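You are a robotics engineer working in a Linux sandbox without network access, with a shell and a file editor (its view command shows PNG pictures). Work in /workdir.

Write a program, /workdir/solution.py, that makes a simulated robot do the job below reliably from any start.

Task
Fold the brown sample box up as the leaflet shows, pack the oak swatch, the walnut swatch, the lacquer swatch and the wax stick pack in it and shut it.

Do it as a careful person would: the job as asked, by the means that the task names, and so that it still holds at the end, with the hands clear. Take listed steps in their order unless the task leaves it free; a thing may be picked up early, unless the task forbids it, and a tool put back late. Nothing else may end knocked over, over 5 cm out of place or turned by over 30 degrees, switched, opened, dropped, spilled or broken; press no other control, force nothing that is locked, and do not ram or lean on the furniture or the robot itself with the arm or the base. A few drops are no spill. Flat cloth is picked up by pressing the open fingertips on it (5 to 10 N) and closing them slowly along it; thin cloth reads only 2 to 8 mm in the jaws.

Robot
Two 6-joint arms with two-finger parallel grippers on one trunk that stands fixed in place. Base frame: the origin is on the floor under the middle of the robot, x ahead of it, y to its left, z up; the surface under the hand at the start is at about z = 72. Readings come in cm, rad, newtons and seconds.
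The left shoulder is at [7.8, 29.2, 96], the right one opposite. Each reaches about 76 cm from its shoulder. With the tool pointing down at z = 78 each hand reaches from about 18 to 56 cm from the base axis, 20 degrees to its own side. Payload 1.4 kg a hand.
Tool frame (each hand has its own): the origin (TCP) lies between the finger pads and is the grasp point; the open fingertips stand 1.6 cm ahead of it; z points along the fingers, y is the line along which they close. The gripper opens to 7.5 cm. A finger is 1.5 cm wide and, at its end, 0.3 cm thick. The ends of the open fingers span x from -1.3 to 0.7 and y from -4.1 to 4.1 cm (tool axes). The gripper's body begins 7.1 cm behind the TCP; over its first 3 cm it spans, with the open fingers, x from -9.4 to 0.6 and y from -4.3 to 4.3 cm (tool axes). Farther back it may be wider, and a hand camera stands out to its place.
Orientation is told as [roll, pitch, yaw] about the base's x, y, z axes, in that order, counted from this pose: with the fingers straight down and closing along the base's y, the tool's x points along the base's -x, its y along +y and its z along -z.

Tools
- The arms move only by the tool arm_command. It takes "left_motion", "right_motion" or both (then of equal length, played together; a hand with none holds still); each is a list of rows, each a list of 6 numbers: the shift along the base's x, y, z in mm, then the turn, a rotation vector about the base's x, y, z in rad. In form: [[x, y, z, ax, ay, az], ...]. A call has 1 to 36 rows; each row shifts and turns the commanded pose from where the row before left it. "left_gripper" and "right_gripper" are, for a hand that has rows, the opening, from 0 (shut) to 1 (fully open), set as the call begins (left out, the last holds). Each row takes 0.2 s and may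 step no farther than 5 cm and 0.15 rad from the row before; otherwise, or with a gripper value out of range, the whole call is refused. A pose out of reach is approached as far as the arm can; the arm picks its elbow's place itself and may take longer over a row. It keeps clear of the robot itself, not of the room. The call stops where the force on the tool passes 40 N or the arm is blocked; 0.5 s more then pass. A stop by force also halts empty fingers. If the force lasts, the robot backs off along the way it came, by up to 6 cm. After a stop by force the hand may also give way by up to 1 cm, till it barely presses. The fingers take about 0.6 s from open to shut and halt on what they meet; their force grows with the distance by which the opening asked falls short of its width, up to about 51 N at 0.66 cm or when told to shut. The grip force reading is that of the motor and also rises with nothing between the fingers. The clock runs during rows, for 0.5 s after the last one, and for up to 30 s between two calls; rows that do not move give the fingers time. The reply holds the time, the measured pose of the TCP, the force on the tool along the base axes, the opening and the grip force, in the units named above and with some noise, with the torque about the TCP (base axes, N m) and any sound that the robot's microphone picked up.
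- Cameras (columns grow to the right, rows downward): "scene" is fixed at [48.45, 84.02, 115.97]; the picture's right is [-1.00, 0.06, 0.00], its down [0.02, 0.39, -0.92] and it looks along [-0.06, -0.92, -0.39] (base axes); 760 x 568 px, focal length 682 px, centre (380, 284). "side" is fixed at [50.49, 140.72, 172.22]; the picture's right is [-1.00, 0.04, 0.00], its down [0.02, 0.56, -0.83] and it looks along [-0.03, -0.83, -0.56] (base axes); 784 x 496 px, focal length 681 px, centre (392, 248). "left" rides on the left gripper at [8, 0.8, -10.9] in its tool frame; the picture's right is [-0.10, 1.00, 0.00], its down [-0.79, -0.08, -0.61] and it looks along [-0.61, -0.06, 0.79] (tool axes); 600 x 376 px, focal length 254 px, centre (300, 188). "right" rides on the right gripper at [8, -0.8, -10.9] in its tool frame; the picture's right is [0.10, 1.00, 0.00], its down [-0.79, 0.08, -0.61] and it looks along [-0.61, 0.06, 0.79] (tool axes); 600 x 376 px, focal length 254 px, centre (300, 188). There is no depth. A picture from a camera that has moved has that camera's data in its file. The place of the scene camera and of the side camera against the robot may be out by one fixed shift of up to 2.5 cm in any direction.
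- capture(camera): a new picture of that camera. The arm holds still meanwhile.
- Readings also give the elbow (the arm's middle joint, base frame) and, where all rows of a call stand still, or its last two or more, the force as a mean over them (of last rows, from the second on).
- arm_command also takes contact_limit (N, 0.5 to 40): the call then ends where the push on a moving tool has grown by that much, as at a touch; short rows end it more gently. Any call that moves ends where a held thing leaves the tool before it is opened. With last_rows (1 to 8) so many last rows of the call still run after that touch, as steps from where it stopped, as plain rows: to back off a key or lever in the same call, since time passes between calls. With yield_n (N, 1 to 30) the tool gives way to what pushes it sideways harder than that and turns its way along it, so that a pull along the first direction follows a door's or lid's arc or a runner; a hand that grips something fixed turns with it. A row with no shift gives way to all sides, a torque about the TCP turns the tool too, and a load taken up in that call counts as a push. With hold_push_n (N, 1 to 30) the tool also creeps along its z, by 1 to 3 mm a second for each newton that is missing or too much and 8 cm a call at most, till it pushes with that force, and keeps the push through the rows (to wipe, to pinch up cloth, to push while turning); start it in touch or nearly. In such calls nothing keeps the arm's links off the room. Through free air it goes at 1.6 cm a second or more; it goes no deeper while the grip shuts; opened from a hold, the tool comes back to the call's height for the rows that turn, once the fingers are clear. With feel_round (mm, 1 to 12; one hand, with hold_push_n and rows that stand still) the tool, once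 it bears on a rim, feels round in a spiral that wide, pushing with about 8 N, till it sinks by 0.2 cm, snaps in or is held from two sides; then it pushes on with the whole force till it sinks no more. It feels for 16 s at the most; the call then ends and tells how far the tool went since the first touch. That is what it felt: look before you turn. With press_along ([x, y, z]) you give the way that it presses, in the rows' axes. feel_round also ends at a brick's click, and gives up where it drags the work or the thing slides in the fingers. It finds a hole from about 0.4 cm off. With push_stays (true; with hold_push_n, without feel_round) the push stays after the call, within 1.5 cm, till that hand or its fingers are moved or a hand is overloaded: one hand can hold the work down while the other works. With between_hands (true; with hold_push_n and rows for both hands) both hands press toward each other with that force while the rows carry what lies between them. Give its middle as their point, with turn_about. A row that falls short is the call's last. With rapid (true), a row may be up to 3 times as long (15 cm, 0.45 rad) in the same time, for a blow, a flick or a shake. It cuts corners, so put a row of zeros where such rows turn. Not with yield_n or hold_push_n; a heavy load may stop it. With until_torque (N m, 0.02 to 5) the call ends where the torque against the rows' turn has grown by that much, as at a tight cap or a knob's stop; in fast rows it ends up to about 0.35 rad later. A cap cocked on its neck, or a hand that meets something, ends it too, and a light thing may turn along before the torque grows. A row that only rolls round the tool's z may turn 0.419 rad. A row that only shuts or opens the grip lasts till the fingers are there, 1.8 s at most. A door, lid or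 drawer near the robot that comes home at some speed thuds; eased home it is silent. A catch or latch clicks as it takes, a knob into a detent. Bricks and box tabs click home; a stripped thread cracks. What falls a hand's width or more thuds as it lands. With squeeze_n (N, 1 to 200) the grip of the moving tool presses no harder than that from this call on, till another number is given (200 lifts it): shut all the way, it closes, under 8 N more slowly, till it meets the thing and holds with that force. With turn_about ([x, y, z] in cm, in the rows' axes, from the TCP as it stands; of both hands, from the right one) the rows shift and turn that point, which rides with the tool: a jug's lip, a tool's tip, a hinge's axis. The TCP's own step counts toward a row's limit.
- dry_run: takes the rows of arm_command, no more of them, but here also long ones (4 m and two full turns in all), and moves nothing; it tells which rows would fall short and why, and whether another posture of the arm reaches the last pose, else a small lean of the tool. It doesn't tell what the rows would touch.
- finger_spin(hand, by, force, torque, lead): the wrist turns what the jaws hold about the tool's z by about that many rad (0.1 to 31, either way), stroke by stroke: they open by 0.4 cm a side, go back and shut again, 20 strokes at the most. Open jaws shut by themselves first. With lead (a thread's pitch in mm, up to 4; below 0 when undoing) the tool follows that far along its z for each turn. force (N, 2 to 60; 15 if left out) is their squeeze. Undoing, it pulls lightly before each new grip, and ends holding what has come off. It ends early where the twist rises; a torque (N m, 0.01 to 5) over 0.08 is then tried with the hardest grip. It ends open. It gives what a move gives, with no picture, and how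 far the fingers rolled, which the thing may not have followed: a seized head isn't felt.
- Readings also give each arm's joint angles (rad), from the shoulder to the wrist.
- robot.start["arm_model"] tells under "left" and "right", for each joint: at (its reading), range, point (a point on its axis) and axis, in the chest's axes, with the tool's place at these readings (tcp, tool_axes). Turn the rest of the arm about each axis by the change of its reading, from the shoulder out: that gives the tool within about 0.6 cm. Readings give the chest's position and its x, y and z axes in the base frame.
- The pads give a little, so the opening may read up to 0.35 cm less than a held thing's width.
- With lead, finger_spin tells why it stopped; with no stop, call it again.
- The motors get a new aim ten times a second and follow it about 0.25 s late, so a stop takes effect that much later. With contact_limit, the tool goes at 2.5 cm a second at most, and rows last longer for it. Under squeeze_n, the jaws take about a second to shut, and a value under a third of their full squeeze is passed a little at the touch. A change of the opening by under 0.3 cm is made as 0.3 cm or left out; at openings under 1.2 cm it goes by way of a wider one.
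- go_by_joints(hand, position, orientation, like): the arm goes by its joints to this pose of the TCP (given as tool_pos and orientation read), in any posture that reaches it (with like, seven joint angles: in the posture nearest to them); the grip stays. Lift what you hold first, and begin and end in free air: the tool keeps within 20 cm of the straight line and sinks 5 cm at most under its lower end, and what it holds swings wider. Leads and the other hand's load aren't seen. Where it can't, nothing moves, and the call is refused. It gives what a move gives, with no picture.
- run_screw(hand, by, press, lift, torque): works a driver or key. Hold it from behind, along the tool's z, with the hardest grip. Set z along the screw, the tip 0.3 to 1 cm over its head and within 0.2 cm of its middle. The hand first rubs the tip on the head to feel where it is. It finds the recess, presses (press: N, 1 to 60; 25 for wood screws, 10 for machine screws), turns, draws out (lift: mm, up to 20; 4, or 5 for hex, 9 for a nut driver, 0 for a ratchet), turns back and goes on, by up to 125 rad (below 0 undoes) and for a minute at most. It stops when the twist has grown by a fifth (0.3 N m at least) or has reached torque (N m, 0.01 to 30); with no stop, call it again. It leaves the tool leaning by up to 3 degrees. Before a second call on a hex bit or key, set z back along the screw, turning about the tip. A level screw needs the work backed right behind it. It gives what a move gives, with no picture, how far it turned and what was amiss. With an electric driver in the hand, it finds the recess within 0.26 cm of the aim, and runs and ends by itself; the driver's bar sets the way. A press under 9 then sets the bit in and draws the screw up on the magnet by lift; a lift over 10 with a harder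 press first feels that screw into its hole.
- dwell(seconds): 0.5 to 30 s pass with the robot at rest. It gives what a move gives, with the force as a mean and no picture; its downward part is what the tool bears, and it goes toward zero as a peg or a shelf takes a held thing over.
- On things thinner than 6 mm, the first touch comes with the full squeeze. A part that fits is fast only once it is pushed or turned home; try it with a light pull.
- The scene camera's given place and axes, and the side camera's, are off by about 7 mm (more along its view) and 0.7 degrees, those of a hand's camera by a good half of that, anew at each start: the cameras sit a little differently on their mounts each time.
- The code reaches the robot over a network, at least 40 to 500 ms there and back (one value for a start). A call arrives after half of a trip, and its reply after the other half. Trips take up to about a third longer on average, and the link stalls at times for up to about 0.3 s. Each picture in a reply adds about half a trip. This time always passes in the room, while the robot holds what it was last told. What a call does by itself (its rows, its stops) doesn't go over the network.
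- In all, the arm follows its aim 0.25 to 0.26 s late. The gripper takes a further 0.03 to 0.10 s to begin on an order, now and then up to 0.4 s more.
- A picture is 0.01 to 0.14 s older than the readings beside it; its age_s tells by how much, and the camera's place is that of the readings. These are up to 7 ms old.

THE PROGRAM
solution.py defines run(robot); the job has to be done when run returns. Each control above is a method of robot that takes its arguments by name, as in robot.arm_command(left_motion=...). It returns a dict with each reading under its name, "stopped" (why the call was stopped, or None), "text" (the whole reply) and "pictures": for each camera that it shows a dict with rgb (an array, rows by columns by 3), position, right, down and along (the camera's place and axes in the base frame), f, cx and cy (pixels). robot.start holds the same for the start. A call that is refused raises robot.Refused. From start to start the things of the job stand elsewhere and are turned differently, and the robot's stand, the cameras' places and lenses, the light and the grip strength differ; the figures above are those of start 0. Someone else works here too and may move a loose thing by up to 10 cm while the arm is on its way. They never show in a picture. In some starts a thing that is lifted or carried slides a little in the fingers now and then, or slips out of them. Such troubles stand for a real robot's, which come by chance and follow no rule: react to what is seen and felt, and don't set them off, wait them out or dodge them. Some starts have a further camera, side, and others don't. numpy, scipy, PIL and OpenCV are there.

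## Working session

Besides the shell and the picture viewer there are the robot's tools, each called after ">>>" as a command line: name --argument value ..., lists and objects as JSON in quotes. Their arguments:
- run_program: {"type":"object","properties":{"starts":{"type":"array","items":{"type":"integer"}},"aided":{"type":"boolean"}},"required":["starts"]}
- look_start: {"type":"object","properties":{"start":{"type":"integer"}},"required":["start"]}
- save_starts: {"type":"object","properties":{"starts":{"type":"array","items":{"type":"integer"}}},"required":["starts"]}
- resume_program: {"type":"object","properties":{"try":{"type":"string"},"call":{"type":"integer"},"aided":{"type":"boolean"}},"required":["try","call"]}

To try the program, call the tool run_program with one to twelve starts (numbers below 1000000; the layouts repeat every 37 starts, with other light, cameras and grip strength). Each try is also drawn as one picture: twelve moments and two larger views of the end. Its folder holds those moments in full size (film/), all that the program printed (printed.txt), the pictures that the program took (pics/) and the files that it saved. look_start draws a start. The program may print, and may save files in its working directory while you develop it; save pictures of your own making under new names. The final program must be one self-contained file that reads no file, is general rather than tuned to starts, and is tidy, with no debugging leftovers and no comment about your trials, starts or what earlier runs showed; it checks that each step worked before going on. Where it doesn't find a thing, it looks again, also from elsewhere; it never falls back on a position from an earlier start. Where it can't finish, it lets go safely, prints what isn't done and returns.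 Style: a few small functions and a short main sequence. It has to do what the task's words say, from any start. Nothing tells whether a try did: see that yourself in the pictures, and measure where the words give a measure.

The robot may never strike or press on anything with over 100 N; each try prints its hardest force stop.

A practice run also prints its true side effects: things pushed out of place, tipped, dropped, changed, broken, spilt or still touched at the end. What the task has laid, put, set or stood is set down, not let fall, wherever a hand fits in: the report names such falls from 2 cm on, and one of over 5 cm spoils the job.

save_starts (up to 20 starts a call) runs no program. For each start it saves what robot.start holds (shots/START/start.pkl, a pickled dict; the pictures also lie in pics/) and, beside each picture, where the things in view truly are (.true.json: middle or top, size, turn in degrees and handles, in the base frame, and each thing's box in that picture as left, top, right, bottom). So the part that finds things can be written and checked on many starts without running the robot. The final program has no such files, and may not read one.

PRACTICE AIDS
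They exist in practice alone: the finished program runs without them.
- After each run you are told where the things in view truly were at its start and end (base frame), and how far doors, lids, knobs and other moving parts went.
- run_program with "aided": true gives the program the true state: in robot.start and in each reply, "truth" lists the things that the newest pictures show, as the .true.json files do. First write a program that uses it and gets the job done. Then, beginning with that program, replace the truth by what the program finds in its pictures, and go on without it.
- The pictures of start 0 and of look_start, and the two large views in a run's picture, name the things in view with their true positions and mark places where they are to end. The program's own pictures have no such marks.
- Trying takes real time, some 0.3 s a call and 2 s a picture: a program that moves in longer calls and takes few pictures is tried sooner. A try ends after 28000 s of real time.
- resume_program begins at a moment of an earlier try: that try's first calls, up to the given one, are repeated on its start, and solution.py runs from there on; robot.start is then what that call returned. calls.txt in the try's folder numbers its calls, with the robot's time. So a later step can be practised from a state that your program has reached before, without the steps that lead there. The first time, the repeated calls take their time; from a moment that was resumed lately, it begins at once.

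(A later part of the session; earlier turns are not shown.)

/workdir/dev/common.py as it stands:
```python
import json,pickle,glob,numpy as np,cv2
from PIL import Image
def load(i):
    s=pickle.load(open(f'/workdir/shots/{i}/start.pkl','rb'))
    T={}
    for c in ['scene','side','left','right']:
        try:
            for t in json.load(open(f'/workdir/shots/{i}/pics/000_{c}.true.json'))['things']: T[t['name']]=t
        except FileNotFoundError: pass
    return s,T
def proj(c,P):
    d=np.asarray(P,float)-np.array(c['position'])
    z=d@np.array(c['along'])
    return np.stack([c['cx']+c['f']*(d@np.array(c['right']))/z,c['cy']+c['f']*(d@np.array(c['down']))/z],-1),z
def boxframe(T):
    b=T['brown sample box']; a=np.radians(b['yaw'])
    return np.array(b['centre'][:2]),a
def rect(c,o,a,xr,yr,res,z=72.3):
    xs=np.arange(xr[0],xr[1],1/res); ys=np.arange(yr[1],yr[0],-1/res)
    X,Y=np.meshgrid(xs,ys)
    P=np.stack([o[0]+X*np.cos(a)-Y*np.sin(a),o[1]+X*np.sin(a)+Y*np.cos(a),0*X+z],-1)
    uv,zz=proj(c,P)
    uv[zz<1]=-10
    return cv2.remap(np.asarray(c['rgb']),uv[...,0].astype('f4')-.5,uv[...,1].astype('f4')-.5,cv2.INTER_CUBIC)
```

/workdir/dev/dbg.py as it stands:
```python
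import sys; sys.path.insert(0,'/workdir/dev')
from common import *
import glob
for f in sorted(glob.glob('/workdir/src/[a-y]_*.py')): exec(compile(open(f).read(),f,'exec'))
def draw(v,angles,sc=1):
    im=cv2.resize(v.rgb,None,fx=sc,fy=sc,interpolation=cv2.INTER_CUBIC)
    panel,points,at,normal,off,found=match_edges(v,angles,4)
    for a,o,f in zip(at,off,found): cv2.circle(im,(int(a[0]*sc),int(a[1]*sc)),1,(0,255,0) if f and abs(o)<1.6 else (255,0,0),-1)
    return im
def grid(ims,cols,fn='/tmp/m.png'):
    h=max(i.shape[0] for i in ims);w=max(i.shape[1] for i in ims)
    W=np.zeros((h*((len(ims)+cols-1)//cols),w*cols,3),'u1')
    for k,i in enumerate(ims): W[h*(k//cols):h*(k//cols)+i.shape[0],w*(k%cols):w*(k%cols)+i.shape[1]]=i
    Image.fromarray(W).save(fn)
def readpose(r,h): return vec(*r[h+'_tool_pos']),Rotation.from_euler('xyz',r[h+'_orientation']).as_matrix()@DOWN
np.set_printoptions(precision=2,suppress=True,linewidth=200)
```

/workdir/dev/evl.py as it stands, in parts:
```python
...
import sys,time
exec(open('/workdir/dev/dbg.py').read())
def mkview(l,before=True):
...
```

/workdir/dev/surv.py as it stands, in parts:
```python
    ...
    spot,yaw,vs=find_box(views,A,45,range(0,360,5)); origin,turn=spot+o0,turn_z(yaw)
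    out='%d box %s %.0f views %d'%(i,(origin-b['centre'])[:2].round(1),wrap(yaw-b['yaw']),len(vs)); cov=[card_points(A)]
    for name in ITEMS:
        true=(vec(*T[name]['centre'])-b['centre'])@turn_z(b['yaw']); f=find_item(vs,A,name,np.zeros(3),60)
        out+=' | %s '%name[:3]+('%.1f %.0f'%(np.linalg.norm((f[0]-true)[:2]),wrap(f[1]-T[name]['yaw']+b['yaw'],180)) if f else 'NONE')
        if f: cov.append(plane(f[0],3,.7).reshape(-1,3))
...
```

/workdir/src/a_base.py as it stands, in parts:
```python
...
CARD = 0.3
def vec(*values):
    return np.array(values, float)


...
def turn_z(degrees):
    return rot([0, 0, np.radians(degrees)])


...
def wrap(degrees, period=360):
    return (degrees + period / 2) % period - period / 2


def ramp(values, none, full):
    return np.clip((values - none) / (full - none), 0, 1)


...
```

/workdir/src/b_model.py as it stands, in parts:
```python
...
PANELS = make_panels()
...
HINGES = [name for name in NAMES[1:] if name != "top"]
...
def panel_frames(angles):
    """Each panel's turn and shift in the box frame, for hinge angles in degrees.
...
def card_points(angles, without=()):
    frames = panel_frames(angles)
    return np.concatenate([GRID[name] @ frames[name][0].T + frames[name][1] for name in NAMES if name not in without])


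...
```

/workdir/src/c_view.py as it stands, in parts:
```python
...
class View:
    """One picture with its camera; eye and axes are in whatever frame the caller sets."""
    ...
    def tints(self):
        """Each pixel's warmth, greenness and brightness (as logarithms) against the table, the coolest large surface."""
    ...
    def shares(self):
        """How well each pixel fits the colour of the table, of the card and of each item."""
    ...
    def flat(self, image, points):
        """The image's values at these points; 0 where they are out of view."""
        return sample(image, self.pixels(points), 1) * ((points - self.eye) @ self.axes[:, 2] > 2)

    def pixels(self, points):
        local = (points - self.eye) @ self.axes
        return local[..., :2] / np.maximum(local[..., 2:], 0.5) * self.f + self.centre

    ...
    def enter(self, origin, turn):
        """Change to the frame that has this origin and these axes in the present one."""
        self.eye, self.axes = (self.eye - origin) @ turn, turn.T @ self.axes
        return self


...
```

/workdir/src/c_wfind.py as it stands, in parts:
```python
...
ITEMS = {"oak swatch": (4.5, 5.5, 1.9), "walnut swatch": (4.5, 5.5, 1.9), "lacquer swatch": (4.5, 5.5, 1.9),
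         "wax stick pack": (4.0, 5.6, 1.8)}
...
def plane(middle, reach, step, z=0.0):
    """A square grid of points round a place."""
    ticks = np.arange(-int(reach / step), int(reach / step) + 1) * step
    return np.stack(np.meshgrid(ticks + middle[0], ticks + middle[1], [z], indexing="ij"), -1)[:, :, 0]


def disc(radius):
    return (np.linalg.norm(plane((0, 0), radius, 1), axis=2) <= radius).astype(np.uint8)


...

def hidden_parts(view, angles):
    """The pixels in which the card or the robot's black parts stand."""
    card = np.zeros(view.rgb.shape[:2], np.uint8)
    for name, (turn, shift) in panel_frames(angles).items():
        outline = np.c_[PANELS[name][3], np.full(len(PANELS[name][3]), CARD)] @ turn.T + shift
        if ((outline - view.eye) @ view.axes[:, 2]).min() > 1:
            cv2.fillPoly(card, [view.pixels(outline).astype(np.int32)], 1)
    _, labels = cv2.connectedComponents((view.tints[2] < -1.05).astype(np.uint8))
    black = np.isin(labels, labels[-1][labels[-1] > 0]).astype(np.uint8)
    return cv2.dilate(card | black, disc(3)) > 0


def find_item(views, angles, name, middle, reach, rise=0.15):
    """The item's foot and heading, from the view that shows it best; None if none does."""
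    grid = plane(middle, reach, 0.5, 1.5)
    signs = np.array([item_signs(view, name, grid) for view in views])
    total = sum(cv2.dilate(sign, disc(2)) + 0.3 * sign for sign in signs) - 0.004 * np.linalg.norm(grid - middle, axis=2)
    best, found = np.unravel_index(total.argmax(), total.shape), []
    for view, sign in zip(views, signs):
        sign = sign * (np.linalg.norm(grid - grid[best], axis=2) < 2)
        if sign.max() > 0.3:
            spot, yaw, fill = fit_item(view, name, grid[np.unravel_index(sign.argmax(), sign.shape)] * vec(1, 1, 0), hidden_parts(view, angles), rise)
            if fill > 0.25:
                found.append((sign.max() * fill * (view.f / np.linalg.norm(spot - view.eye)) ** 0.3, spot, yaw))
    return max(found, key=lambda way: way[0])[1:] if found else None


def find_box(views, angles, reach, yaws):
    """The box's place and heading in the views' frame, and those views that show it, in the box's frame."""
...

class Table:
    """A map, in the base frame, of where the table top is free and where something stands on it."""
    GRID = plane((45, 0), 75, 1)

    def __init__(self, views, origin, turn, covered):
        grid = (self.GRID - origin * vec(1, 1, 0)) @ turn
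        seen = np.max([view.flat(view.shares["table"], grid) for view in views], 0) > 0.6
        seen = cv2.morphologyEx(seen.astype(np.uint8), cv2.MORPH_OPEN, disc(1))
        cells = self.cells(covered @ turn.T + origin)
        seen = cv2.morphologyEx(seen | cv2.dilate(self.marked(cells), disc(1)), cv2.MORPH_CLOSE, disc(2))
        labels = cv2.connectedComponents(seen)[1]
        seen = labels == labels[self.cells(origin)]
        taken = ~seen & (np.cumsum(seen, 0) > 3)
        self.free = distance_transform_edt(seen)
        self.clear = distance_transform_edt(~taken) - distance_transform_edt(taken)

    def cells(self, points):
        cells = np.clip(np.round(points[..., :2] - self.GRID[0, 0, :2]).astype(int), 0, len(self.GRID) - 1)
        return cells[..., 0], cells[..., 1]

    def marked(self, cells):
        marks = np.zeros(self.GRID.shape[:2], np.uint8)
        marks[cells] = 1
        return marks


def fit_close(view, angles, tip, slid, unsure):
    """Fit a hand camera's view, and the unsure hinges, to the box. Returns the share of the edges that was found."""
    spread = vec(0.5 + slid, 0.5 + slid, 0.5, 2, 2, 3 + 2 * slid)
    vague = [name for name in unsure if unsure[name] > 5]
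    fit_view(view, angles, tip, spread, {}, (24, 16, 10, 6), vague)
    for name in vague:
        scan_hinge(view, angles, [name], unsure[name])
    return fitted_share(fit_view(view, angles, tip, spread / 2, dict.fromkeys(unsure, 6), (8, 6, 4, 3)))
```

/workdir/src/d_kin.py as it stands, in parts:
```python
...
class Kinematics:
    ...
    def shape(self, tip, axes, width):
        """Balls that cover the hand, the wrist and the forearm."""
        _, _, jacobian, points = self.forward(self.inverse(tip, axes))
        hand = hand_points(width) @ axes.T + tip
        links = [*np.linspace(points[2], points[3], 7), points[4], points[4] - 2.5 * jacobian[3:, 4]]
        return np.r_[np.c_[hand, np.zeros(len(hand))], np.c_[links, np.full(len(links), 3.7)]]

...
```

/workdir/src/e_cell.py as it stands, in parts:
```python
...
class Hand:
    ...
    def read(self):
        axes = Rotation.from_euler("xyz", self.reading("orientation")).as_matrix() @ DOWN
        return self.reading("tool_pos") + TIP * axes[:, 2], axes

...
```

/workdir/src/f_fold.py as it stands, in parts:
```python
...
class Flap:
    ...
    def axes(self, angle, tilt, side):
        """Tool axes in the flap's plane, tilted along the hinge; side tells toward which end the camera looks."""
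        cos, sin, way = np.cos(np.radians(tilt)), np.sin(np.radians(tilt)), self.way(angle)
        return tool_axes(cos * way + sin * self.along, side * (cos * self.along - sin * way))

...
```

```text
truly, parts that move: brown sample box front wall turns from 90 (shut) to 0 (open) degrees: -0 at the start, -0 to -0 on the way, -0 at the end; brown sample box left side turns from 90 (shut) to 0 (open) degrees: 0 at the start, 0 to 0 on the way, 0 at the end; brown sample box wall top turns from 90 (shut) to 0 (open) degrees: -0 at the start, -0 to -0 on the way, -0 at the end; brown sample box back wall turns from 90 (shut) to 0 (open) degrees: -0 at the start, -0 to -0 on the way, -0 at the end; brown sample box right side turns from 90 (shut) to 0 (open) degrees: 0 at the start, 0 to 0 on the way, 0 at the end; brown sample box left front ear turns from 90 (shut) to 0 (open) degrees: -0 at the start, -0 to -0 on the way, -0 at the end; brown sample box inner wall turns from 90 (shut) to 0 (open) degrees: 0 at the start, 0 to 0 on the way, 0 at the end; brown sample box right front ear turns from 90 (shut) to 0 (open) degrees: -0 at the start, -0 to -0 on the way, -0 at the end

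start 12: the program ran to its end; ended at 8 s after 10 calls; force stops 0; side effects: none; picture: runs/054_start12/film.png
truly, at the start (base frame, cm): brown sample box middle [37.8, -0.3, 72.1], turned -144.0 degrees; oak swatch middle [77.6, 22.1, 72.9], turned -78.0 degrees; brown sample box inside top [37.9, -0.5, 72.3], turned -144.0 degrees; walnut swatch middle [65.1, 11.2, 72.9], turned -116.0 degrees; lacquer swatch middle [56.1, 17.3, 72.9], turned 179.0 degrees; wax stick pack middle [66.0, 25.2, 72.9], turned 15.0 degrees; brown sample box right side middle [28.9, -6.7, 72.1], turned to 0.0 degrees (shut 90.0, open 0.0); brown sample box right front ear middle [22.9, 1.6, 72.1], turned to -0.0 degrees (shut 90.0, open 0.0); brown sample box right back ear middle [34.7, -14.8, 72.1], turned to 0.0 degrees (shut 90.0, open 0.0); brown sample box front wall middle [32.0, 7.8, 72.1], turned to -0.0 degrees (shut 90.0, open 0.0); brown sample box wall top middle [30.4, 10.0, 72.1], turned to -0.0 degrees (shut 90.0, open 0.0); brown sample box inner wall middle [28.9, 12.2, 72.1], turned to -0.0 degrees (shut 90.0, open 0.0); brown sample box back wall middle [43.7, -8.5, 72.1], turned to -0.0 degrees (shut 90.0, open 0.0); brown sample box left front ear middle [40.8, 14.4, 72.1], turned to -0.0 degrees (shut 90.0, open 0.0); brown sample box right lid wing middle [41.2, -22.3, 72.1], turned to 0.0 degrees (shut 90.0, open 0.0); brown sample box left side middle [46.8, 6.1, 72.1], turned to 0.0 degrees (shut 90.0, open 0.0)
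truly, at the end (base frame, cm): brown sample box middle [37.8, -0.3, 72.1], turned -144.0 degrees; oak swatch middle [77.6, 22.1, 72.9], turned -78.0 degrees; brown sample box inside top [37.9, -0.5, 72.3], turned -144.0 degrees; walnut swatch middle [65.1, 11.2, 72.9], turned -116.0 degrees; lacquer swatch middle [56.1, 17.3, 72.9], turned 179.0 degrees; wax stick pack middle [66.0, 25.2, 72.9], turned 15.0 degrees; brown sample box right back ear middle [34.7, -14.8, 72.1], turned to 0.0 degrees (shut 90.0, open 0.0); brown sample box wall top middle [30.4, 10.0, 72.1], turned to -0.0 degrees (shut 90.0, open 0.0); brown sample box inner wall middle [28.9, 12.2, 72.1], turned to -0.0 degrees (shut 90.0, open 0.0); brown sample box front wall middle [32.0, 7.8, 72.1], turned to -0.0 degrees (shut 90.0, open 0.0); brown sample box left front ear middle [40.8, 14.4, 72.1], turned to -0.0 degrees (shut 90.0, open 0.0); brown sample box right side middle [28.9, -6.7, 72.1], turned to 0.0 degrees (shut 90.0, open 0.0); brown sample box right lid wing middle [41.2, -22.3, 72.1], turned to 0.0 degrees (shut 90.0, open 0.0); brown sample box back wall middle [43.7, -8.5, 72.1], turned to -0.0 degrees (shut 90.0, open 0.0); brown sample box right front ear middle [22.9, 1.6, 72.1], turned to -0.0 degrees (shut 90.0, open 0.0); brown sample box left side middle [46.8, 6.1, 72.1], turned to 0.0 degrees (shut 90.0, open 0.0)
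truly, parts that move: brown sample box right side turns from 90 (shut) to 0 (open) degrees: 0 at the start, 0 to 0 on the way, 0 at the end; brown sample box right front ear turns from 90 (shut) to 0 (open) degrees: -0 at the start, -0 to -0 on the way, -0 at the end; brown sample box right back ear turns from 90 (shut) to 0 (open) degrees: 0 at the start, 0 to 0 on the way, 0 at the end; brown sample box front wall turns from 90 (shut) to 0 (open) degrees: -0 at the start, -0 to -0 on the way, -0 at the end; brown sample box wall top turns from 90 (shut) to 0 (open) degrees: -0 at the start, -0 to -0 on the way, -0 at the end; brown sample box inner wall turns from 90 (shut) to 0 (open) degrees: -0 at the start, -0 to -0 on the way, -0 at the end; brown sample box back wall turns from 90 (shut) to 0 (open) degrees: -0 at the start, -0 to -0 on the way, -0 at the end; brown sample box left front ear turns from 90 (shut) to 0 (open) degrees: -0 at the start, -0 to -0 on the way, -0 at the end

start 15: the program ran to its end; ended at 9 s after 10 calls; force stops 0; side effects: none; picture: runs/054_start15/film.png
truly, at the start (base frame, cm): brown sample box middle [45.5, -16.6, 72.1], turned -168.0 degrees; oak swatch middle [64.7, 23.5, 72.9], turned 68.0 degrees; brown sample box inside top [45.6, -16.7, 72.3], turned -168.0 degrees; walnut swatch middle [54.2, 18.9, 72.9], turned -109.0 degrees; lacquer swatch middle [55.1, 6.3, 72.9], turned 128.0 degrees; wax stick pack middle [74.2, 14.2, 72.9], turned -158.0 degrees; brown sample box right front ear middle [32.6, -8.9, 72.1], turned to -0.0 degrees (shut 90.0, open 0.0); brown sample box right side middle [34.8, -18.9, 72.1], turned to 0.0 degrees (shut 90.0, open 0.0); brown sample box front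 wall middle [43.4, -6.8, 72.1], turned to -0.0 degrees (shut 90.0, open 0.0); brown sample box wall top middle [42.8, -4.1, 72.1], turned to -0.0 degrees (shut 90.0, open 0.0); brown sample box inner wall middle [42.2, -1.6, 72.1], turned to 0.0 degrees (shut 90.0, open 0.0); brown sample box right back ear middle [36.9, -28.7, 72.1], turned to 0.0 degrees (shut 90.0, open 0.0); brown sample box back wall middle [47.7, -26.4, 72.1], turned to -0.0 degrees (shut 90.0, open 0.0); brown sample box left front ear middle [54.1, -4.2, 72.1], turned to -0.0 degrees (shut 90.0, open 0.0); brown sample box left side middle [56.3, -14.2, 72.1], turned to 0.0 degrees (shut 90.0, open 0.0); brown sample box right lid wing middle [40.0, -38.1, 72.1], turned to 0.0 degrees (shut 90.0, open 0.0)
truly, at the end (base frame, cm): brown sample box middle [45.5, -16.6, 72.1], turned -168.0 degrees; oak swatch middle [64.7, 23.5, 72.9], turned 68.0 degrees; brown sample box inside top [45.6, -16.7, 72.3], turned -168.0 degrees; walnut swatch middle [54.2, 18.9, 72.9], turned -109.0 degrees; lacquer swatch middle [55.1, 6.3, 72.9], turned 128.0 degrees; wax stick pack middle [74.2, 14.2, 72.9], turned -158.0 degrees; brown sample box right side middle [34.8, -18.9, 72.1], turned to 0.0 degrees (shut 90.0, open 0.0); brown sample box right front ear middle [32.6, -8.9, 72.1], turned to -0.0 degrees (shut 90.0, open 0.0); brown sample box right back ear middle [36.9, -28.7, 72.1], turned to 0.0 degrees (shut 90.0, open 0.0); brown sample box front wall middle [43.4, -6.8, 72.1], turned to -0.0 degrees (shut 90.0, open 0.0); brown sample box wall top middle [42.8, -4.1, 72.1], turned to -0.0 degrees (shut 90.0, open 0.0); brown sample box inner wall middle [42.2, -1.6, 72.1], turned to 0.0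 degrees (shut 90.0, open 0.0); brown sample box back wall middle [47.7, -26.4, 72.1], turned to -0.0 degrees (shut 90.0, open 0.0); brown sample box right lid wing middle [40.0, -38.1, 72.1], turned to 0.0 degrees (shut 90.0, open 0.0); brown sample box left side middle [56.3, -14.2, 72.1], turned to 0.0 degrees (shut 90.0, open 0.0); brown sample box left front ear middle [54.1, -4.2, 72.1], turned to -0.0 degrees (shut 90.0, open 0.0)
truly, parts that move: brown sample box right front ear turns from 90 (shut) to 0 (open) degrees: -0 at the start, -0 to -0 on the way, -0 at the end; brown sample box right side turns from 90 (shut) to 0 (open) degrees: 0 at the start, 0 to 0 on the way, 0 at the end; brown sample box front wall turns from 90 (shut) to 0 (open) degrees: -0 at the start, -0 to -0 on the way, -0 at the end; brown sample box wall top turns from 90 (shut) to 0 (open) degrees: -0 at the start, -0 to -0 on the way, -0 at the end; brown sample box inner wall turns from 90 (shut) to 0 (open) degrees: 0 at the start, 0 to 0 on the way, 0 at the end; brown sample box right back ear turns from 90 (shut) to 0 (open) degrees: 0 at the start, 0 to 0 on the way, 0 at the end; brown sample box back wall turns from 90 (shut) to 0 (open) degrees: -0 at the start, -0 to -0 on the way, -0 at the end; brown sample box left front ear turns from 90 (shut) to 0 (open) degrees: -0 at the start, -0 to -0 on the way, -0 at the end

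start 21: the program ran to its end; ended at 9 s after 10 calls; force stops 0; side effects: none; picture: runs/054_start21/film.png
truly, at the start (base frame, cm): brown sample box middle [30.1, -9.6, 72.1], turned -147.0 degrees; oak swatch middle [44.0, 15.5, 72.9], turned 46.0 degrees; brown sample box inside top [30.1, -9.8, 72.3], turned -147.0 degrees; walnut swatch middle [55.6, -6.4, 72.9], turned 57.0 degrees; lacquer swatch middle [59.4, 15.0, 72.9], turned -126.0 degrees; wax stick pack middle [50.7, 10.9, 72.9], turned 6.0 degrees; brown sample box back wall middle [35.5, -18.0, 72.1], turned to -0.0 degrees (shut 90.0, open 0.0); brown sample box left back ear middle [44.7, -12.0, 72.1], turned to 0.0 degrees (shut 90.0, open 0.0); brown sample box lid middle [40.6, -26.0, 72.1], turned to 0.0 degrees (shut 90.0, open 0.0); brown sample box left side middle [39.3, -3.7, 72.1], turned to 0.0 degrees (shut 90.0, open 0.0); brown sample box right back ear middle [26.2, -23.9, 72.1], turned to 0.0 degrees (shut 90.0, open 0.0); brown sample box left front ear middle [33.8, 5.0, 72.1], turned to -0.0 degrees (shut 90.0, open 0.0); brown sample box left lid wing middle [49.2, -20.9, 72.1], turned to 0.0 degrees (shut 90.0, open 0.0); brown sample box right side middle [20.8, -15.6, 72.1], turned to 0.0 degrees (shut 90.0, open 0.0); brown sample box right lid wing middle [32.4, -31.7, 72.1], turned to 0.0 degrees (shut 90.0, open 0.0); brown sample box front wall middle [24.6, -1.2, 72.1], turned to -0.0 degrees (shut 90.0, open 0.0)
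truly, at the end (base frame, cm): brown sample box middle [30.1, -9.6, 72.1], turned -147.0 degrees; oak swatch middle [44.0, 15.5, 72.9], turned 46.0 degrees; brown sample box inside top [30.1, -9.8, 72.3], turned -147.0 degrees; walnut swatch middle [55.6, -6.4, 72.9], turned 57.0 degrees; lacquer swatch middle [59.4, 15.0, 72.9], turned -126.0 degrees; wax stick pack middle [50.7, 10.9, 72.9], turned 6.0 degrees; brown sample box back wall middle [35.5, -18.0, 72.1], turned to -0.0 degrees (shut 90.0, open 0.0); brown sample box left front ear middle [33.8, 5.0, 72.1], turned to -0.0 degrees (shut 90.0, open 0.0); brown sample box right back ear middle [26.2, -23.9, 72.1], turned to 0.0 degrees (shut 90.0, open 0.0); brown sample box right side middle [20.8, -15.6, 72.1], turned to 0.0 degrees (shut 90.0, open 0.0); brown sample box inner wall middle [21.7, 3.3, 72.1], turned to -0.0 degrees (shut 90.0, open 0.0); brown sample box wall top middle [23.2, 1.1, 72.1], turned to -0.0 degrees (shut 90.0, open 0.0); brown sample box left back ear middle [44.7, -12.0, 72.1], turned to 0.0 degrees (shut 90.0, open 0.0); brown sample box lid middle [40.6, -26.0, 72.1], turned to 0.0 degrees (shut 90.0, open 0.0); brown sample box front wall middle [24.6, -1.2, 72.1], turned to -0.0 degrees (shut 90.0, open 0.0); brown sample box left side middle [39.3, -3.7, 72.1], turned to 0.0 degrees (shut 90.0, open 0.0)
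truly, parts that move: brown sample box back wall turns from 90 (shut) to 0 (open) degrees: -0 at the start, -0 to -0 on the way, -0 at the end; brown sample box left back ear turns from 90 (shut) to 0 (open) degrees: 0 at the start, 0 to 0 on the way, 0 at the end; brown sample box lid turns from 90 (shut) to 0 (open) degrees: 0 at the start, 0 to 0 on the way, 0 at the end; brown sample box left side turns from 90 (shut) to 0 (open) degrees: 0 at the start, 0 to 0 on the way, 0 at the end; brown sample box right back ear turns from 90 (shut) to 0 (open) degrees: 0 at the start, 0 to 0 on the way, 0 at the end; brown sample box left front ear turns from 90 (shut) to 0 (open) degrees: -0 at the start, -0 to -0 on the way, -0 at the end; brown sample box left lid wing turns from 90 (shut) to 0 (open) degrees: 0 at the start, 0 to 0 on the way, 0 at the end; brown sample box right side turns from 90 (shut) to 0 (open) degrees: 0 at the start, 0 to 0 on the way, 0 at the end

start 24: the program ran to its end; ended at 9 s after 10 calls; force stops 0; side effects: none; picture: runs/054_start24/film.png
truly, at the start (base frame, cm): brown sample box middle [43.6, -15.6, 72.1], turned -94.0 degrees; oak swatch middle [43.8, 9.6, 72.9], turned 98.0 degrees; brown sample box inside top [43.8, -15.6, 72.3], turned -94.0 degrees; walnut swatch middle [40.1, 18.7, 72.9], turned 8.0 degrees; lacquer swatch middle [55.9, 10.4, 72.9], turned 109.0 degrees; wax stick pack middle [32.8, 5.0, 72.9], turned -145.0 degrees; brown sample box wall top middle [30.9, -14.7, 72.1], turned to -0.0 degrees (shut 90.0, open 0.0); brown sample box inner wall middle [28.3, -14.5, 72.1], turned to -0.0 degrees (shut 90.0, open 0.0); brown sample box front wall middle [33.6, -14.9, 72.1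], turned to -0.0 degrees (shut 90.0, open 0.0); brown sample box left front ear middle [34.2, -3.9, 72.1], turned to -0.0 degrees (shut 90.0, open 0.0); brown sample box right front ear middle [32.6, -25.9, 72.1], turned to -0.0 degrees (shut 90.0, open 0.0); brown sample box left side middle [44.4, -4.6, 72.1], turned to 0.0 degrees (shut 90.0, open 0.0); brown sample box right side middle [42.8, -26.6, 72.1], turned to 0.0 degrees (shut 90.0, open 0.0); brown sample box back wall middle [53.6, -16.4, 72.1], turned to -0.0 degrees (shut 90.0, open 0.0); brown sample box left back ear middle [54.3, -5.4, 72.1], turned to 0.0 degrees (shut 90.0, open 0.0); brown sample box right back ear middle [52.7, -27.3, 72.1], turned to 0.0 degrees (shut 90.0, open 0.0)
truly, at the end (base frame, cm): brown sample box middle [43.6, -15.6, 72.1], turned -94.0 degrees; oak swatch middle [43.8, 9.6, 72.9], turned 98.0 degrees; brown sample box inside top [43.8, -15.6, 72.3], turned -94.0 degrees; walnut swatch middle [40.1, 18.7, 72.9], turned 8.0 degrees; lacquer swatch middle [55.9, 10.4, 72.9], turned 109.0 degrees; wax stick pack middle [32.8, 5.0, 72.9], turned -145.0 degrees; brown sample box wall top middle [30.9, -14.7, 72.1], turned to -0.0 degrees (shut 90.0, open 0.0); brown sample box front wall middle [33.6, -14.9, 72.1], turned to -0.0 degrees (shut 90.0, open 0.0); brown sample box inner wall middle [28.3, -14.5, 72.1], turned to -0.0 degrees (shut 90.0, open 0.0); brown sample box right front ear middle [32.6, -25.9, 72.1], turned to -0.0 degrees (shut 90.0, open 0.0); brown sample box left front ear middle [34.2, -3.9, 72.1], turned to -0.0 degrees (shut 90.0, open 0.0); brown sample box right side middle [42.8, -26.6, 72.1], turned to 0.0 degrees (shut 90.0, open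 0.0); brown sample box left side middle [44.4, -4.6, 72.1], turned to 0.0 degrees (shut 90.0, open 0.0); brown sample box back wall middle [53.6, -16.4, 72.1], turned to -0.0 degrees (shut 90.0, open 0.0); brown sample box right back ear middle [52.7, -27.3, 72.1], turned to 0.0 degrees (shut 90.0, open 0.0); brown sample box left back ear middle [54.3, -5.4, 72.1], turned to 0.0 degrees (shut 90.0, open 0.0)
truly, parts that move: brown sample box wall top turns from 90 (shut) to 0 (open) degrees: -0 at the start, -0 to -0 on the way, -0 at the end; brown sample box inner wall turns from 90 (shut) to 0 (open) degrees: -0 at the start, -0 to -0 on the way, -0 at the end; brown sample box front wall turns from 90 (shut) to 0 (open) degrees: -0 at the start, -0 to -0 on the way, -0 at the end; brown sample box left front ear turns from 90 (shut) to 0 (open) degrees: -0 at the start, -0 to -0 on the way, -0 at the end; brown sample box right front ear turns from 90 (shut) to 0 (open) degrees: -0 at the start, -0 to -0 on the way, -0 at the end; brown sample box left side turns from 90 (shut) to 0 (open) degrees: 0 at the start, 0 to 0 on the way, 0 at the end; brown sample box right side turns from 90 (shut) to 0 (open) degrees: 0 at the start, 0 to 0 on the way, 0 at the end; brown sample box back wall turns from 90 (shut) to 0 (open) degrees: -0 at the start, -0 to -0 on the way, -0 at the end

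start 28: the program ran to its end; ended at 15 s after 10 calls; force stops 0; side effects: none; picture: runs/054_start28/film.png
truly, at the start (base frame, cm): brown sample box middle [27.6, -7.1, 72.1], turned -150.0 degrees; oak swatch middle [62.3, 23.0, 72.9], turned 4.0 degrees; brown sample box inside top [27.7, -7.2, 72.3], turned -150.0 degrees; walnut swatch middle [50.1, -9.0, 72.9], turned 56.0 degrees; lacquer swatch middle [58.3, 16.1, 72.9], turned -131.0 degrees; wax stick pack middle [46.9, 13.9, 72.9], turned -123.0 degrees; brown sample box front wall middle [22.5, 1.6, 72.1], turned to -0.0 degrees (shut 90.0, open 0.0); brown sample box right side middle [18.1, -12.7, 72.1], turned to 0.0 degrees (shut 90.0, open 0.0); brown sample box back wall middle [32.7, -15.7, 72.1], turned to -0.0 degrees (shut 90.0, open 0.0); brown sample box left side middle [37.1, -1.5, 72.1], turned to 0.0 degrees (shut 90.0, open 0.0); brown sample box wall top middle [21.1, 3.9, 72.1], turned to -0.0 degrees (shut 90.0, open 0.0); brown sample box right front ear middle [12.9, -3.8, 72.1], turned to -0.0 degrees (shut 90.0, open 0.0); brown sample box inner wall middle [19.8, 6.2, 72.1], turned to -0.0 degrees (shut 90.0, open 0.0); brown sample box left front ear middle [31.9, 7.3, 72.1], turned to -0.0 degrees (shut 90.0, open 0.0); brown sample box right back ear middle [23.2, -21.2, 72.1], turned to 0.0 degrees (shut 90.0, open 0.0); brown sample box left back ear middle [42.1, -10.1, 72.1], turned to 0.0 degrees (shut 90.0, open 0.0)
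truly, at the end (base frame, cm): brown sample box middle [27.6, -7.1, 72.1], turned -150.0 degrees; oak swatch middle [62.3, 23.0, 72.9], turned 4.0 degrees; brown sample box inside top [27.7, -7.2, 72.3], turned -150.0 degrees; walnut swatch middle [50.1, -9.0, 72.9], turned 56.0 degrees; lacquer swatch middle [58.3, 16.1, 72.9], turned -131.0 degrees; wax stick pack middle [46.9, 13.9, 72.9], turned -123.0 degrees; brown sample box back wall middle [32.7, -15.7, 72.1], turned to -0.0 degrees (shut 90.0, open 0.0); brown sample box left front ear middle [31.9, 7.3, 72.1], turned to -0.0 degrees (shut 90.0, open 0.0); brown sample box lid middle [37.5, -23.9, 72.1], turned to -0.0 degrees (shut 90.0, open 0.0); brown sample box right back ear middle [23.2, -21.2, 72.1], turned to 0.0 degrees (shut 90.0, open 0.0); brown sample box left back ear middle [42.1, -10.1, 72.1], turned to 0.0 degrees (shut 90.0, open 0.0); brown sample box right lid wing middle [29.0, -29.2, 72.1], turned to 0.0 degrees (shut 90.0, open 0.0); brown sample box wall top middle [21.1, 3.9, 72.1], turned to -0.0 degrees (shut 90.0, open 0.0); brown sample box inner wall middle [19.8, 6.2, 72.1], turned to -0.0 degrees (shut 90.0, open 0.0); brown sample box right side middle [18.1, -12.7, 72.1], turned to 0.0 degrees (shut 90.0, open 0.0); brown sample box left side middle [37.1, -1.5, 72.1], turned to 0.0 degrees (shut 90.0, open 0.0)
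truly, parts that move: brown sample box front wall turns from 90 (shut) to 0 (open) degrees: -0 at the start, -0 to -0 on the way, -0 at the end; brown sample box right side turns from 90 (shut) to 0 (open) degrees: 0 at the start, 0 to 0 on the way, 0 at the end; brown sample box back wall turns from 90 (shut) to 0 (open) degrees: -0 at the start, -0 to -0 on the way, -0 at the end; brown sample box left side turns from 90 (shut) to 0 (open) degrees: 0 at the start, 0 to 0 on the way, 0 at the end; brown sample box wall top turns from 90 (shut) to 0 (open) degrees: -0 at the start, -0 to -0 on the way, -0 at the end; brown sample box right front ear turns from 90 (shut) to 0 (open) degrees: -0 at the start, -0 to -0 on the way, -0 at the end; brown sample box inner wall turns from 90 (shut) to 0 (open) degrees: -0 at the start, -0 to -0 on the way, -0 at the end; brown sample box left front ear turns from 90 (shut) to 0 (open) degrees: -0 at the start, -0 to -0 on the way, -0 at the end

start 32: the program ran to its end; ended at 9 s after 10 calls; force stops 0; side effects: none; picture: runs/054_start32/film.png
truly, at the start (base frame, cm): brown sample box middle [45.1, -26.0, 72.1], turned -107.0 degrees; oak swatch middle [45.2, -1.3, 72.9], turned -173.0 degrees; brown sample box inside top [45.3, -26.0, 72.3], turned -107.0 degrees; walnut swatch middle [63.0, -9.3, 72.9], turned -103.0 degrees; lacquer swatch middle [56.1, 12.0, 72.9], turned 113.0 degrees; wax stick pack middle [53.2, 22.3, 72.9], turned -85.0 degrees; brown sample box left front ear middle [38.4, -12.5, 72.1], turned to -0.0 degrees (shut 90.0, open 0.0); brown sample box inner wall middle [30.4, -21.6, 72.1], turned to -0.0 degrees (shut 90.0, open 0.0); brown sample box wall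 top middle [32.9, -22.4, 72.1], turned to -0.0 degrees (shut 90.0, open 0.0); brown sample box front wall middle [35.5, -23.1, 72.1], turned to -0.0 degrees (shut 90.0, open 0.0); brown sample box left side middle [48.2, -15.4, 72.1], turned to 0.0 degrees (shut 90.0, open 0.0); brown sample box right front ear middle [32.2, -33.6, 72.1], turned to -0.0 degrees (shut 90.0, open 0.0); brown sample box right side middle [42.0, -36.6, 72.1], turned to 0.0 degrees (shut 90.0, open 0.0); brown sample box left back ear middle [57.8, -18.3, 72.1], turned to 0.0 degrees (shut 90.0, open 0.0); brown sample box back wall middle [54.7, -28.8, 72.1], turned to -0.0 degrees (shut 90.0, open 0.0); brown sample box right back ear middle [51.5, -39.4, 72.1], turned to 0.0 degrees (shut 90.0, open 0.0)
truly, at the end (base frame, cm): brown sample box middle [45.1, -26.0, 72.1], turned -107.0 degrees; oak swatch middle [45.2, -1.3, 72.9], turned -173.0 degrees; brown sample box inside top [45.3, -26.0, 72.3], turned -107.0 degrees; walnut swatch middle [63.0, -9.3, 72.9], turned -103.0 degrees; lacquer swatch middle [56.1, 12.0, 72.9], turned 113.0 degrees; wax stick pack middle [53.2, 22.3, 72.9], turned -85.0 degrees; brown sample box inner wall middle [30.4, -21.6, 72.1], turned to -0.0 degrees (shut 90.0, open 0.0); brown sample box wall top middle [32.9, -22.4, 72.1], turned to -0.0 degrees (shut 90.0, open 0.0); brown sample box left front ear middle [38.4, -12.5, 72.1], turned to -0.0 degrees (shut 90.0, open 0.0); brown sample box front wall middle [35.5, -23.1, 72.1], turned to -0.0 degrees (shut 90.0, open 0.0); brown sample box left side middle [48.2, -15.4, 72.1], turned to 0.0 degrees (shut 90.0, open 0.0); brown sample box right front ear middle [32.2, -33.6, 72.1], turned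 to -0.0 degrees (shut 90.0, open 0.0); brown sample box right side middle [42.0, -36.6, 72.1], turned to 0.0 degrees (shut 90.0, open 0.0); brown sample box left back ear middle [57.8, -18.3, 72.1], turned to 0.0 degrees (shut 90.0, open 0.0); brown sample box back wall middle [54.7, -28.8, 72.1], turned to -0.0 degrees (shut 90.0, open 0.0); brown sample box right back ear middle [51.5, -39.4, 72.1], turned to 0.0 degrees (shut 90.0, open 0.0)
truly, parts that move: brown sample box left front ear turns from 90 (shut) to 0 (open) degrees: -0 at the start, -0 to -0 on the way, -0 at the end; brown sample box inner wall turns from 90 (shut) to 0 (open) degrees: -0 at the start, -0 to -0 on the way, -0 at the end; brown sample box wall top turns from 90 (shut) to 0 (open) degrees: -0 at the start, -0 to -0 on the way, -0 at the end; brown sample box front wall turns from 90 (shut) to 0 (open) degrees: -0 at the start, -0 to -0 on the way, -0 at the end; brown sample box left side turns from 90 (shut) to 0 (open) degrees: 0 at the start, 0 to 0 on the way, 0 at the end; brown sample box right front ear turns from 90 (shut) to 0 (open) degrees: -0 at the start, -0 to -0 on the way, -0 at the end; brown sample box right side turns from 90 (shut) to 0 (open) degrees: 0 at the start, 0 to 0 on the way, 0 at the end; brown sample box left back ear turns from 90 (shut) to 0 (open) degrees: 0 at the start, 0 to 0 on the way, 0 at the end

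start 34: the program ran to its end; ended at 11 s after 10 calls; force stops 0; side effects: none; picture: runs/054_start34/film.png
truly, at the start (base frame, cm): brown sample box middle [45.2, -12.7, 72.1], turned -132.0 degrees; oak swatch middle [58.6, 12.5, 72.9], turned 31.0 degrees; brown sample box inside top [45.3, -12.8, 72.3], turned -132.0 degrees; walnut swatch middle [72.6, 20.4, 72.9], turned 53.0 degrees; lacquer swatch middle [65.1, -4.2, 72.9], turned 175.0 degrees; wax stick pack middle [71.1, 5.6, 72.9], turned -149.0 degrees; brown sample box right front ear middle [30.2, -13.9, 72.1], turned to -0.0 degrees (shut 90.0, open 0.0); brown sample box right side middle [37.8, -20.8, 72.1], turned to 0.0 degrees (shut 90.0, open 0.0); brown sample box front wall middle [37.8, -5.9, 72.1], turned to -0.0 degrees (shut 90.0, open 0.0); brown sample box wall top middle [35.8, -4.1, 72.1], turned to -0.0 degrees (shut 90.0, open 0.0); brown sample box inner wall middle [33.9, -2.4, 72.1], turned to 0.0 degrees (shut 90.0, open 0.0); brown sample box right back ear middle [45.2, -27.5, 72.1], turned to 0.0 degrees (shut 90.0, open 0.0); brown sample box back wall middle [52.6, -19.5, 72.1], turned to -0.0 degrees (shut 90.0, open 0.0); brown sample box left front ear middle [45.1, 2.3, 72.1], turned to -0.0 degrees (shut 90.0, open 0.0); brown sample box left side middle [52.6, -4.6, 72.1], turned to 0.0 degrees (shut 90.0, open 0.0); brown sample box left back ear middle [60.0, -11.3, 72.1], turned to 0.0 degrees (shut 90.0, open 0.0)
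truly, at the end (base frame, cm): brown sample box middle [45.2, -12.7, 72.1], turned -132.0 degrees; oak swatch middle [58.6, 12.5, 72.9], turned 31.0 degrees; brown sample box inside top [45.3, -12.8, 72.3], turned -132.0 degrees; walnut swatch middle [72.6, 20.4, 72.9], turned 53.0 degrees; lacquer swatch middle [65.1, -4.2, 72.9], turned 175.0 degrees; wax stick pack middle [71.1, 5.6, 72.9], turned -149.0 degrees; brown sample box right front ear middle [30.2, -13.9, 72.1], turned to -0.0 degrees (shut 90.0, open 0.0); brown sample box right side middle [37.8, -20.8, 72.1], turned to 0.0 degrees (shut 90.0, open 0.0); brown sample box front wall middle [37.8, -5.9, 72.1], turned to -0.0 degrees (shut 90.0, open 0.0); brown sample box wall top middle [35.8, -4.1, 72.1], turned to -0.0 degrees (shut 90.0, open 0.0); brown sample box inner wall middle [33.9, -2.4, 72.1], turned to 0.0 degrees (shut 90.0, open 0.0); brown sample box left front ear middle [45.1, 2.3, 72.1], turned to -0.0 degrees (shut 90.0, open 0.0); brown sample box right back ear middle [45.2, -27.5, 72.1], turned to 0.0 degrees (shut 90.0, open 0.0); brown sample box back wall middle [52.6, -19.5, 72.1], turned to -0.0 degrees (shut 90.0, open 0.0); brown sample box left side middle [52.6, -4.6, 72.1], turned to 0.0 degrees (shut 90.0, open 0.0); brown sample box right lid wing middle [53.1, -33.5, 72.1], turned to 0.0 degrees (shut 90.0, open 0.0)
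truly, parts that move: brown sample box right front ear turns from 90 (shut) to 0 (open) degrees: -0 at the start, -0 to -0 on the way, -0 at the end; brown sample box right side turns from 90 (shut) to 0 (open) degrees: 0 at the start, 0 to 0 on the way, 0 at the end; brown sample box front wall turns from 90 (shut) to 0 (open) degrees: -0 at the start, -0 to -0 on the way, -0 at the end; brown sample box wall top turns from 90 (shut) to 0 (open) degrees: -0 at the start, -0 to -0 on the way, -0 at the end; brown sample box inner wall turns from 90 (shut) to 0 (open) degrees: 0 at the start, 0 to 0 on the way, 0 at the end; brown sample box right back ear turns from 90 (shut) to 0 (open) degrees: 0 at the start, 0 to 0 on the way, 0 at the end; brown sample box back wall turns from 90 (shut) to 0 (open) degrees: -0 at the start, -0 to -0 on the way, -0 at the end; brown sample box left front ear turns from 90 (shut) to 0 (open) degrees: -0 at the start, -0 to -0 on the way, -0 at the end
```

```bash
cd /workdir; ls runs | tail -10
```

```text
054_start0
054_start12
054_start15
054_start21
054_start24
054_start28
054_start3
054_start32
054_start34
054_start8
```

```bash
cd /workdir; python3 - <<'E'
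import re
s=open('src/c_wfind.py').read()
old=s[s.index('class Table:'):s.index('def fit_close')]
new='''class Table:
    """A map, in the base frame, of where the table top is free and where something stands on it."""
    GRID = plane((45, 0), 75, 1)

    def __init__(self, views, origin, turn, covered):
        grid = (self.GRID - origin * vec(1, 1, 0)) @ turn
        votes = 0
        for view in views:
            shown = view.flat(1.0 - robot_parts(view), grid) > 0.9
            votes = votes + shown * (ramp(view.flat(view.shares["table"], grid), 0.3, 0.7) - 0.4)
        seen = cv2.morphologyEx((votes > 0.05).astype(np.uint8), cv2.MORPH_OPEN, disc(1))
        cells = self.cells(covered @ turn.T + origin)
        seen = cv2.morphologyEx(seen | cv2.dilate(self.marked(cells), disc(1)), cv2.MORPH_CLOSE, disc(2))
        labels = cv2.connectedComponents(seen)[1]
        seen = labels == labels[self.cells(origin)]
        taken = ~seen & (np.cumsum(seen, 0) > 3)
        self.free = distance_transform_edt(seen)
        self.clear = distance_transform_edt(~taken) - distance_transform_edt(taken)

    def cells(self, points):
        cells = np.clip(np.round(points[..., :2] - self.GRID[0, 0, :2]).astype(int), 0, len(self.GRID) - 1)
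        return cells[..., 0], cells[..., 1]

    def marked(self, cells):
        marks = np.zeros(self.GRID.shape[:2], np.uint8)
        marks[cells] = 1
        return marks


'''
s=s.replace(old,new)
old=s[s.index('def hidden_parts'):s.index('def find_item')]
new='''def robot_parts(view):
    """The pixels of the black parts that reach into the picture from below."""
    _, labels = cv2.connectedComponents((view.tints[2] < -1.05).astype(np.uint8))
    return cv2.dilate(np.isin(labels, labels[-1][labels[-1] > 0]).astype(np.uint8), disc(3))


def hidden_parts(view, angles):
    """The pixels in which the card or the robot's black parts stand."""
    card = np.zeros(view.rgb.shape[:2], np.uint8)
    for name, (turn, shift) in panel_frames(angles).items():
        outline = np.c_[PANELS[name][3], np.full(len(PANELS[name][3]), CARD)] @ turn.T + shift
        if ((outline - view.eye) @ view.axes[:, 2]).min() > 1:
            cv2.fillPoly(card, [view.pixels(outline).astype(np.int32)], 1)
    return cv2.dilate(card, disc(3)) | robot_parts(view) > 0


'''
s=s.replace(old,new)
open('src/c_wfind.py','w').write(s)
E
cat > dev/surv2.py <<'E'
import sys,time
exec(open('/workdir/dev/dbg.py').read())
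A=dict.fromkeys(HINGES,0.); ims=[]
for d in sorted(glob.glob('/workdir/runs/054_*')):
    i=int(d.split('start')[1]); s,T=load(i); t0=time.time(); b=T['brown sample box']; o0=vec(40,0,72)
    D=pickle.load(open(d+'/survey.pkl','rb'))
    views=[View(p).enter(vec(40,0,0),np.eye(3)) for p in D['views'] if p['tag']!='side']
    spot,yaw,vs=find_box(views,A,45,range(0,360,5)); origin,turn=spot+o0,turn_z(yaw)
    out='%d box %s %.0f views %d'%(i,(origin-b['centre'])[:2].round(1),wrap(yaw-b['yaw']),len(vs)); cov=[card_points(A)]
    for name in ITEMS:
        true=(vec(*T[name]['centre'])-b['centre'])@turn_z(b['yaw']); f=find_item(vs,A,name,np.zeros(3),60)
        out+=' | %s '%name[:3]+('%.1f %.0f'%(np.linalg.norm((f[0]-true)[:2]),wrap(f[1]-T[name]['yaw']+b['yaw'],180)) if f else 'NONE')
        if f: cov.append(plane(f[0],3,.7).reshape(-1,3))
    tb=Table(vs,origin,turn,np.concatenate(cov))
    im=np.zeros((151,151,3),'u1'); im[tb.free>0]=(170,190,210); im[tb.clear<0]=(120,40,40); im[tb.marked(tb.cells(np.concatenate(cov)@turn.T+origin))>0]=(220,170,90)
    for t in T.values():
        if 'leaflet' in t['name'] or 'stand' in t['name']: out+=' '+t['name']+str(t['centre'])
    for y in range(-60,61,20): im[:,y+75][::2]=0
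    for x in range(0,100,20): im[x+30,:][::2]=0
    im=cv2.resize(im[130:30:-1,125:10:-1],None,fx=3,fy=3,interpolation=0); cv2.putText(im,str(i),(3,14),0,.5,(255,255,0),2); ims.append(im)
    print(out,'%.1fs'%(time.time()-t0),flush=True)
grid(ims,5)
E
python3 dev/surv2.py
```

```text
0 box [ 1.2 -0.4] -0 views 5 | oak 0.3 -0 | wal 0.4 2 | lac 0.2 2 | wax 0.3 -1 1.9s
12 box [-0.4 -0.1] -1 views 5 | oak 0.4 1 | wal 0.3 2 | lac 0.3 -1 | wax 0.4 1 1.8s
15 box [-1.2 -2. ] 0 views 5 | oak 0.7 0 | wal 0.2 -1 | lac 0.2 1 | wax 1.0 2 1.9s
21 box [-1.1 -0.2] -0 views 5 | oak 0.3 0 | wal 0.2 -1 | lac 0.2 0 | wax 0.2 3 1.8s
24 box [2.7 0.8] 1 views 5 | oak 0.0 1 | wal 0.4 -3 | lac 0.1 4 | wax 0.2 2 1.8s
28 box [-0.6  0. ] 3 views 5 | oak 0.5 2 | wal 0.3 -1 | lac 0.5 -2 | wax 0.3 -1 1.7s
3 box [1.9 1.6] 1 views 5 | oak 0.2 -1 | wal 0.2 -3 | lac 0.3 -2 | wax 0.2 2 1.8s
32 box [0.5 0.4] -0 views 4 | oak 0.3 -0 | wal 0.3 -2 | lac 0.3 7 | wax 0.7 2 1.6s
34 box [-0.5 -0.4] 1 views 5 | oak 0.4 1 | wal 0.3 2 | lac 0.2 2 | wax 0.2 0 1.7s
8 box [-0.9  2. ] -1 views 4 | oak 0.2 1 | wal 0.3 5 | lac 0.4 4 | wax 0.1 1 1.6s
```

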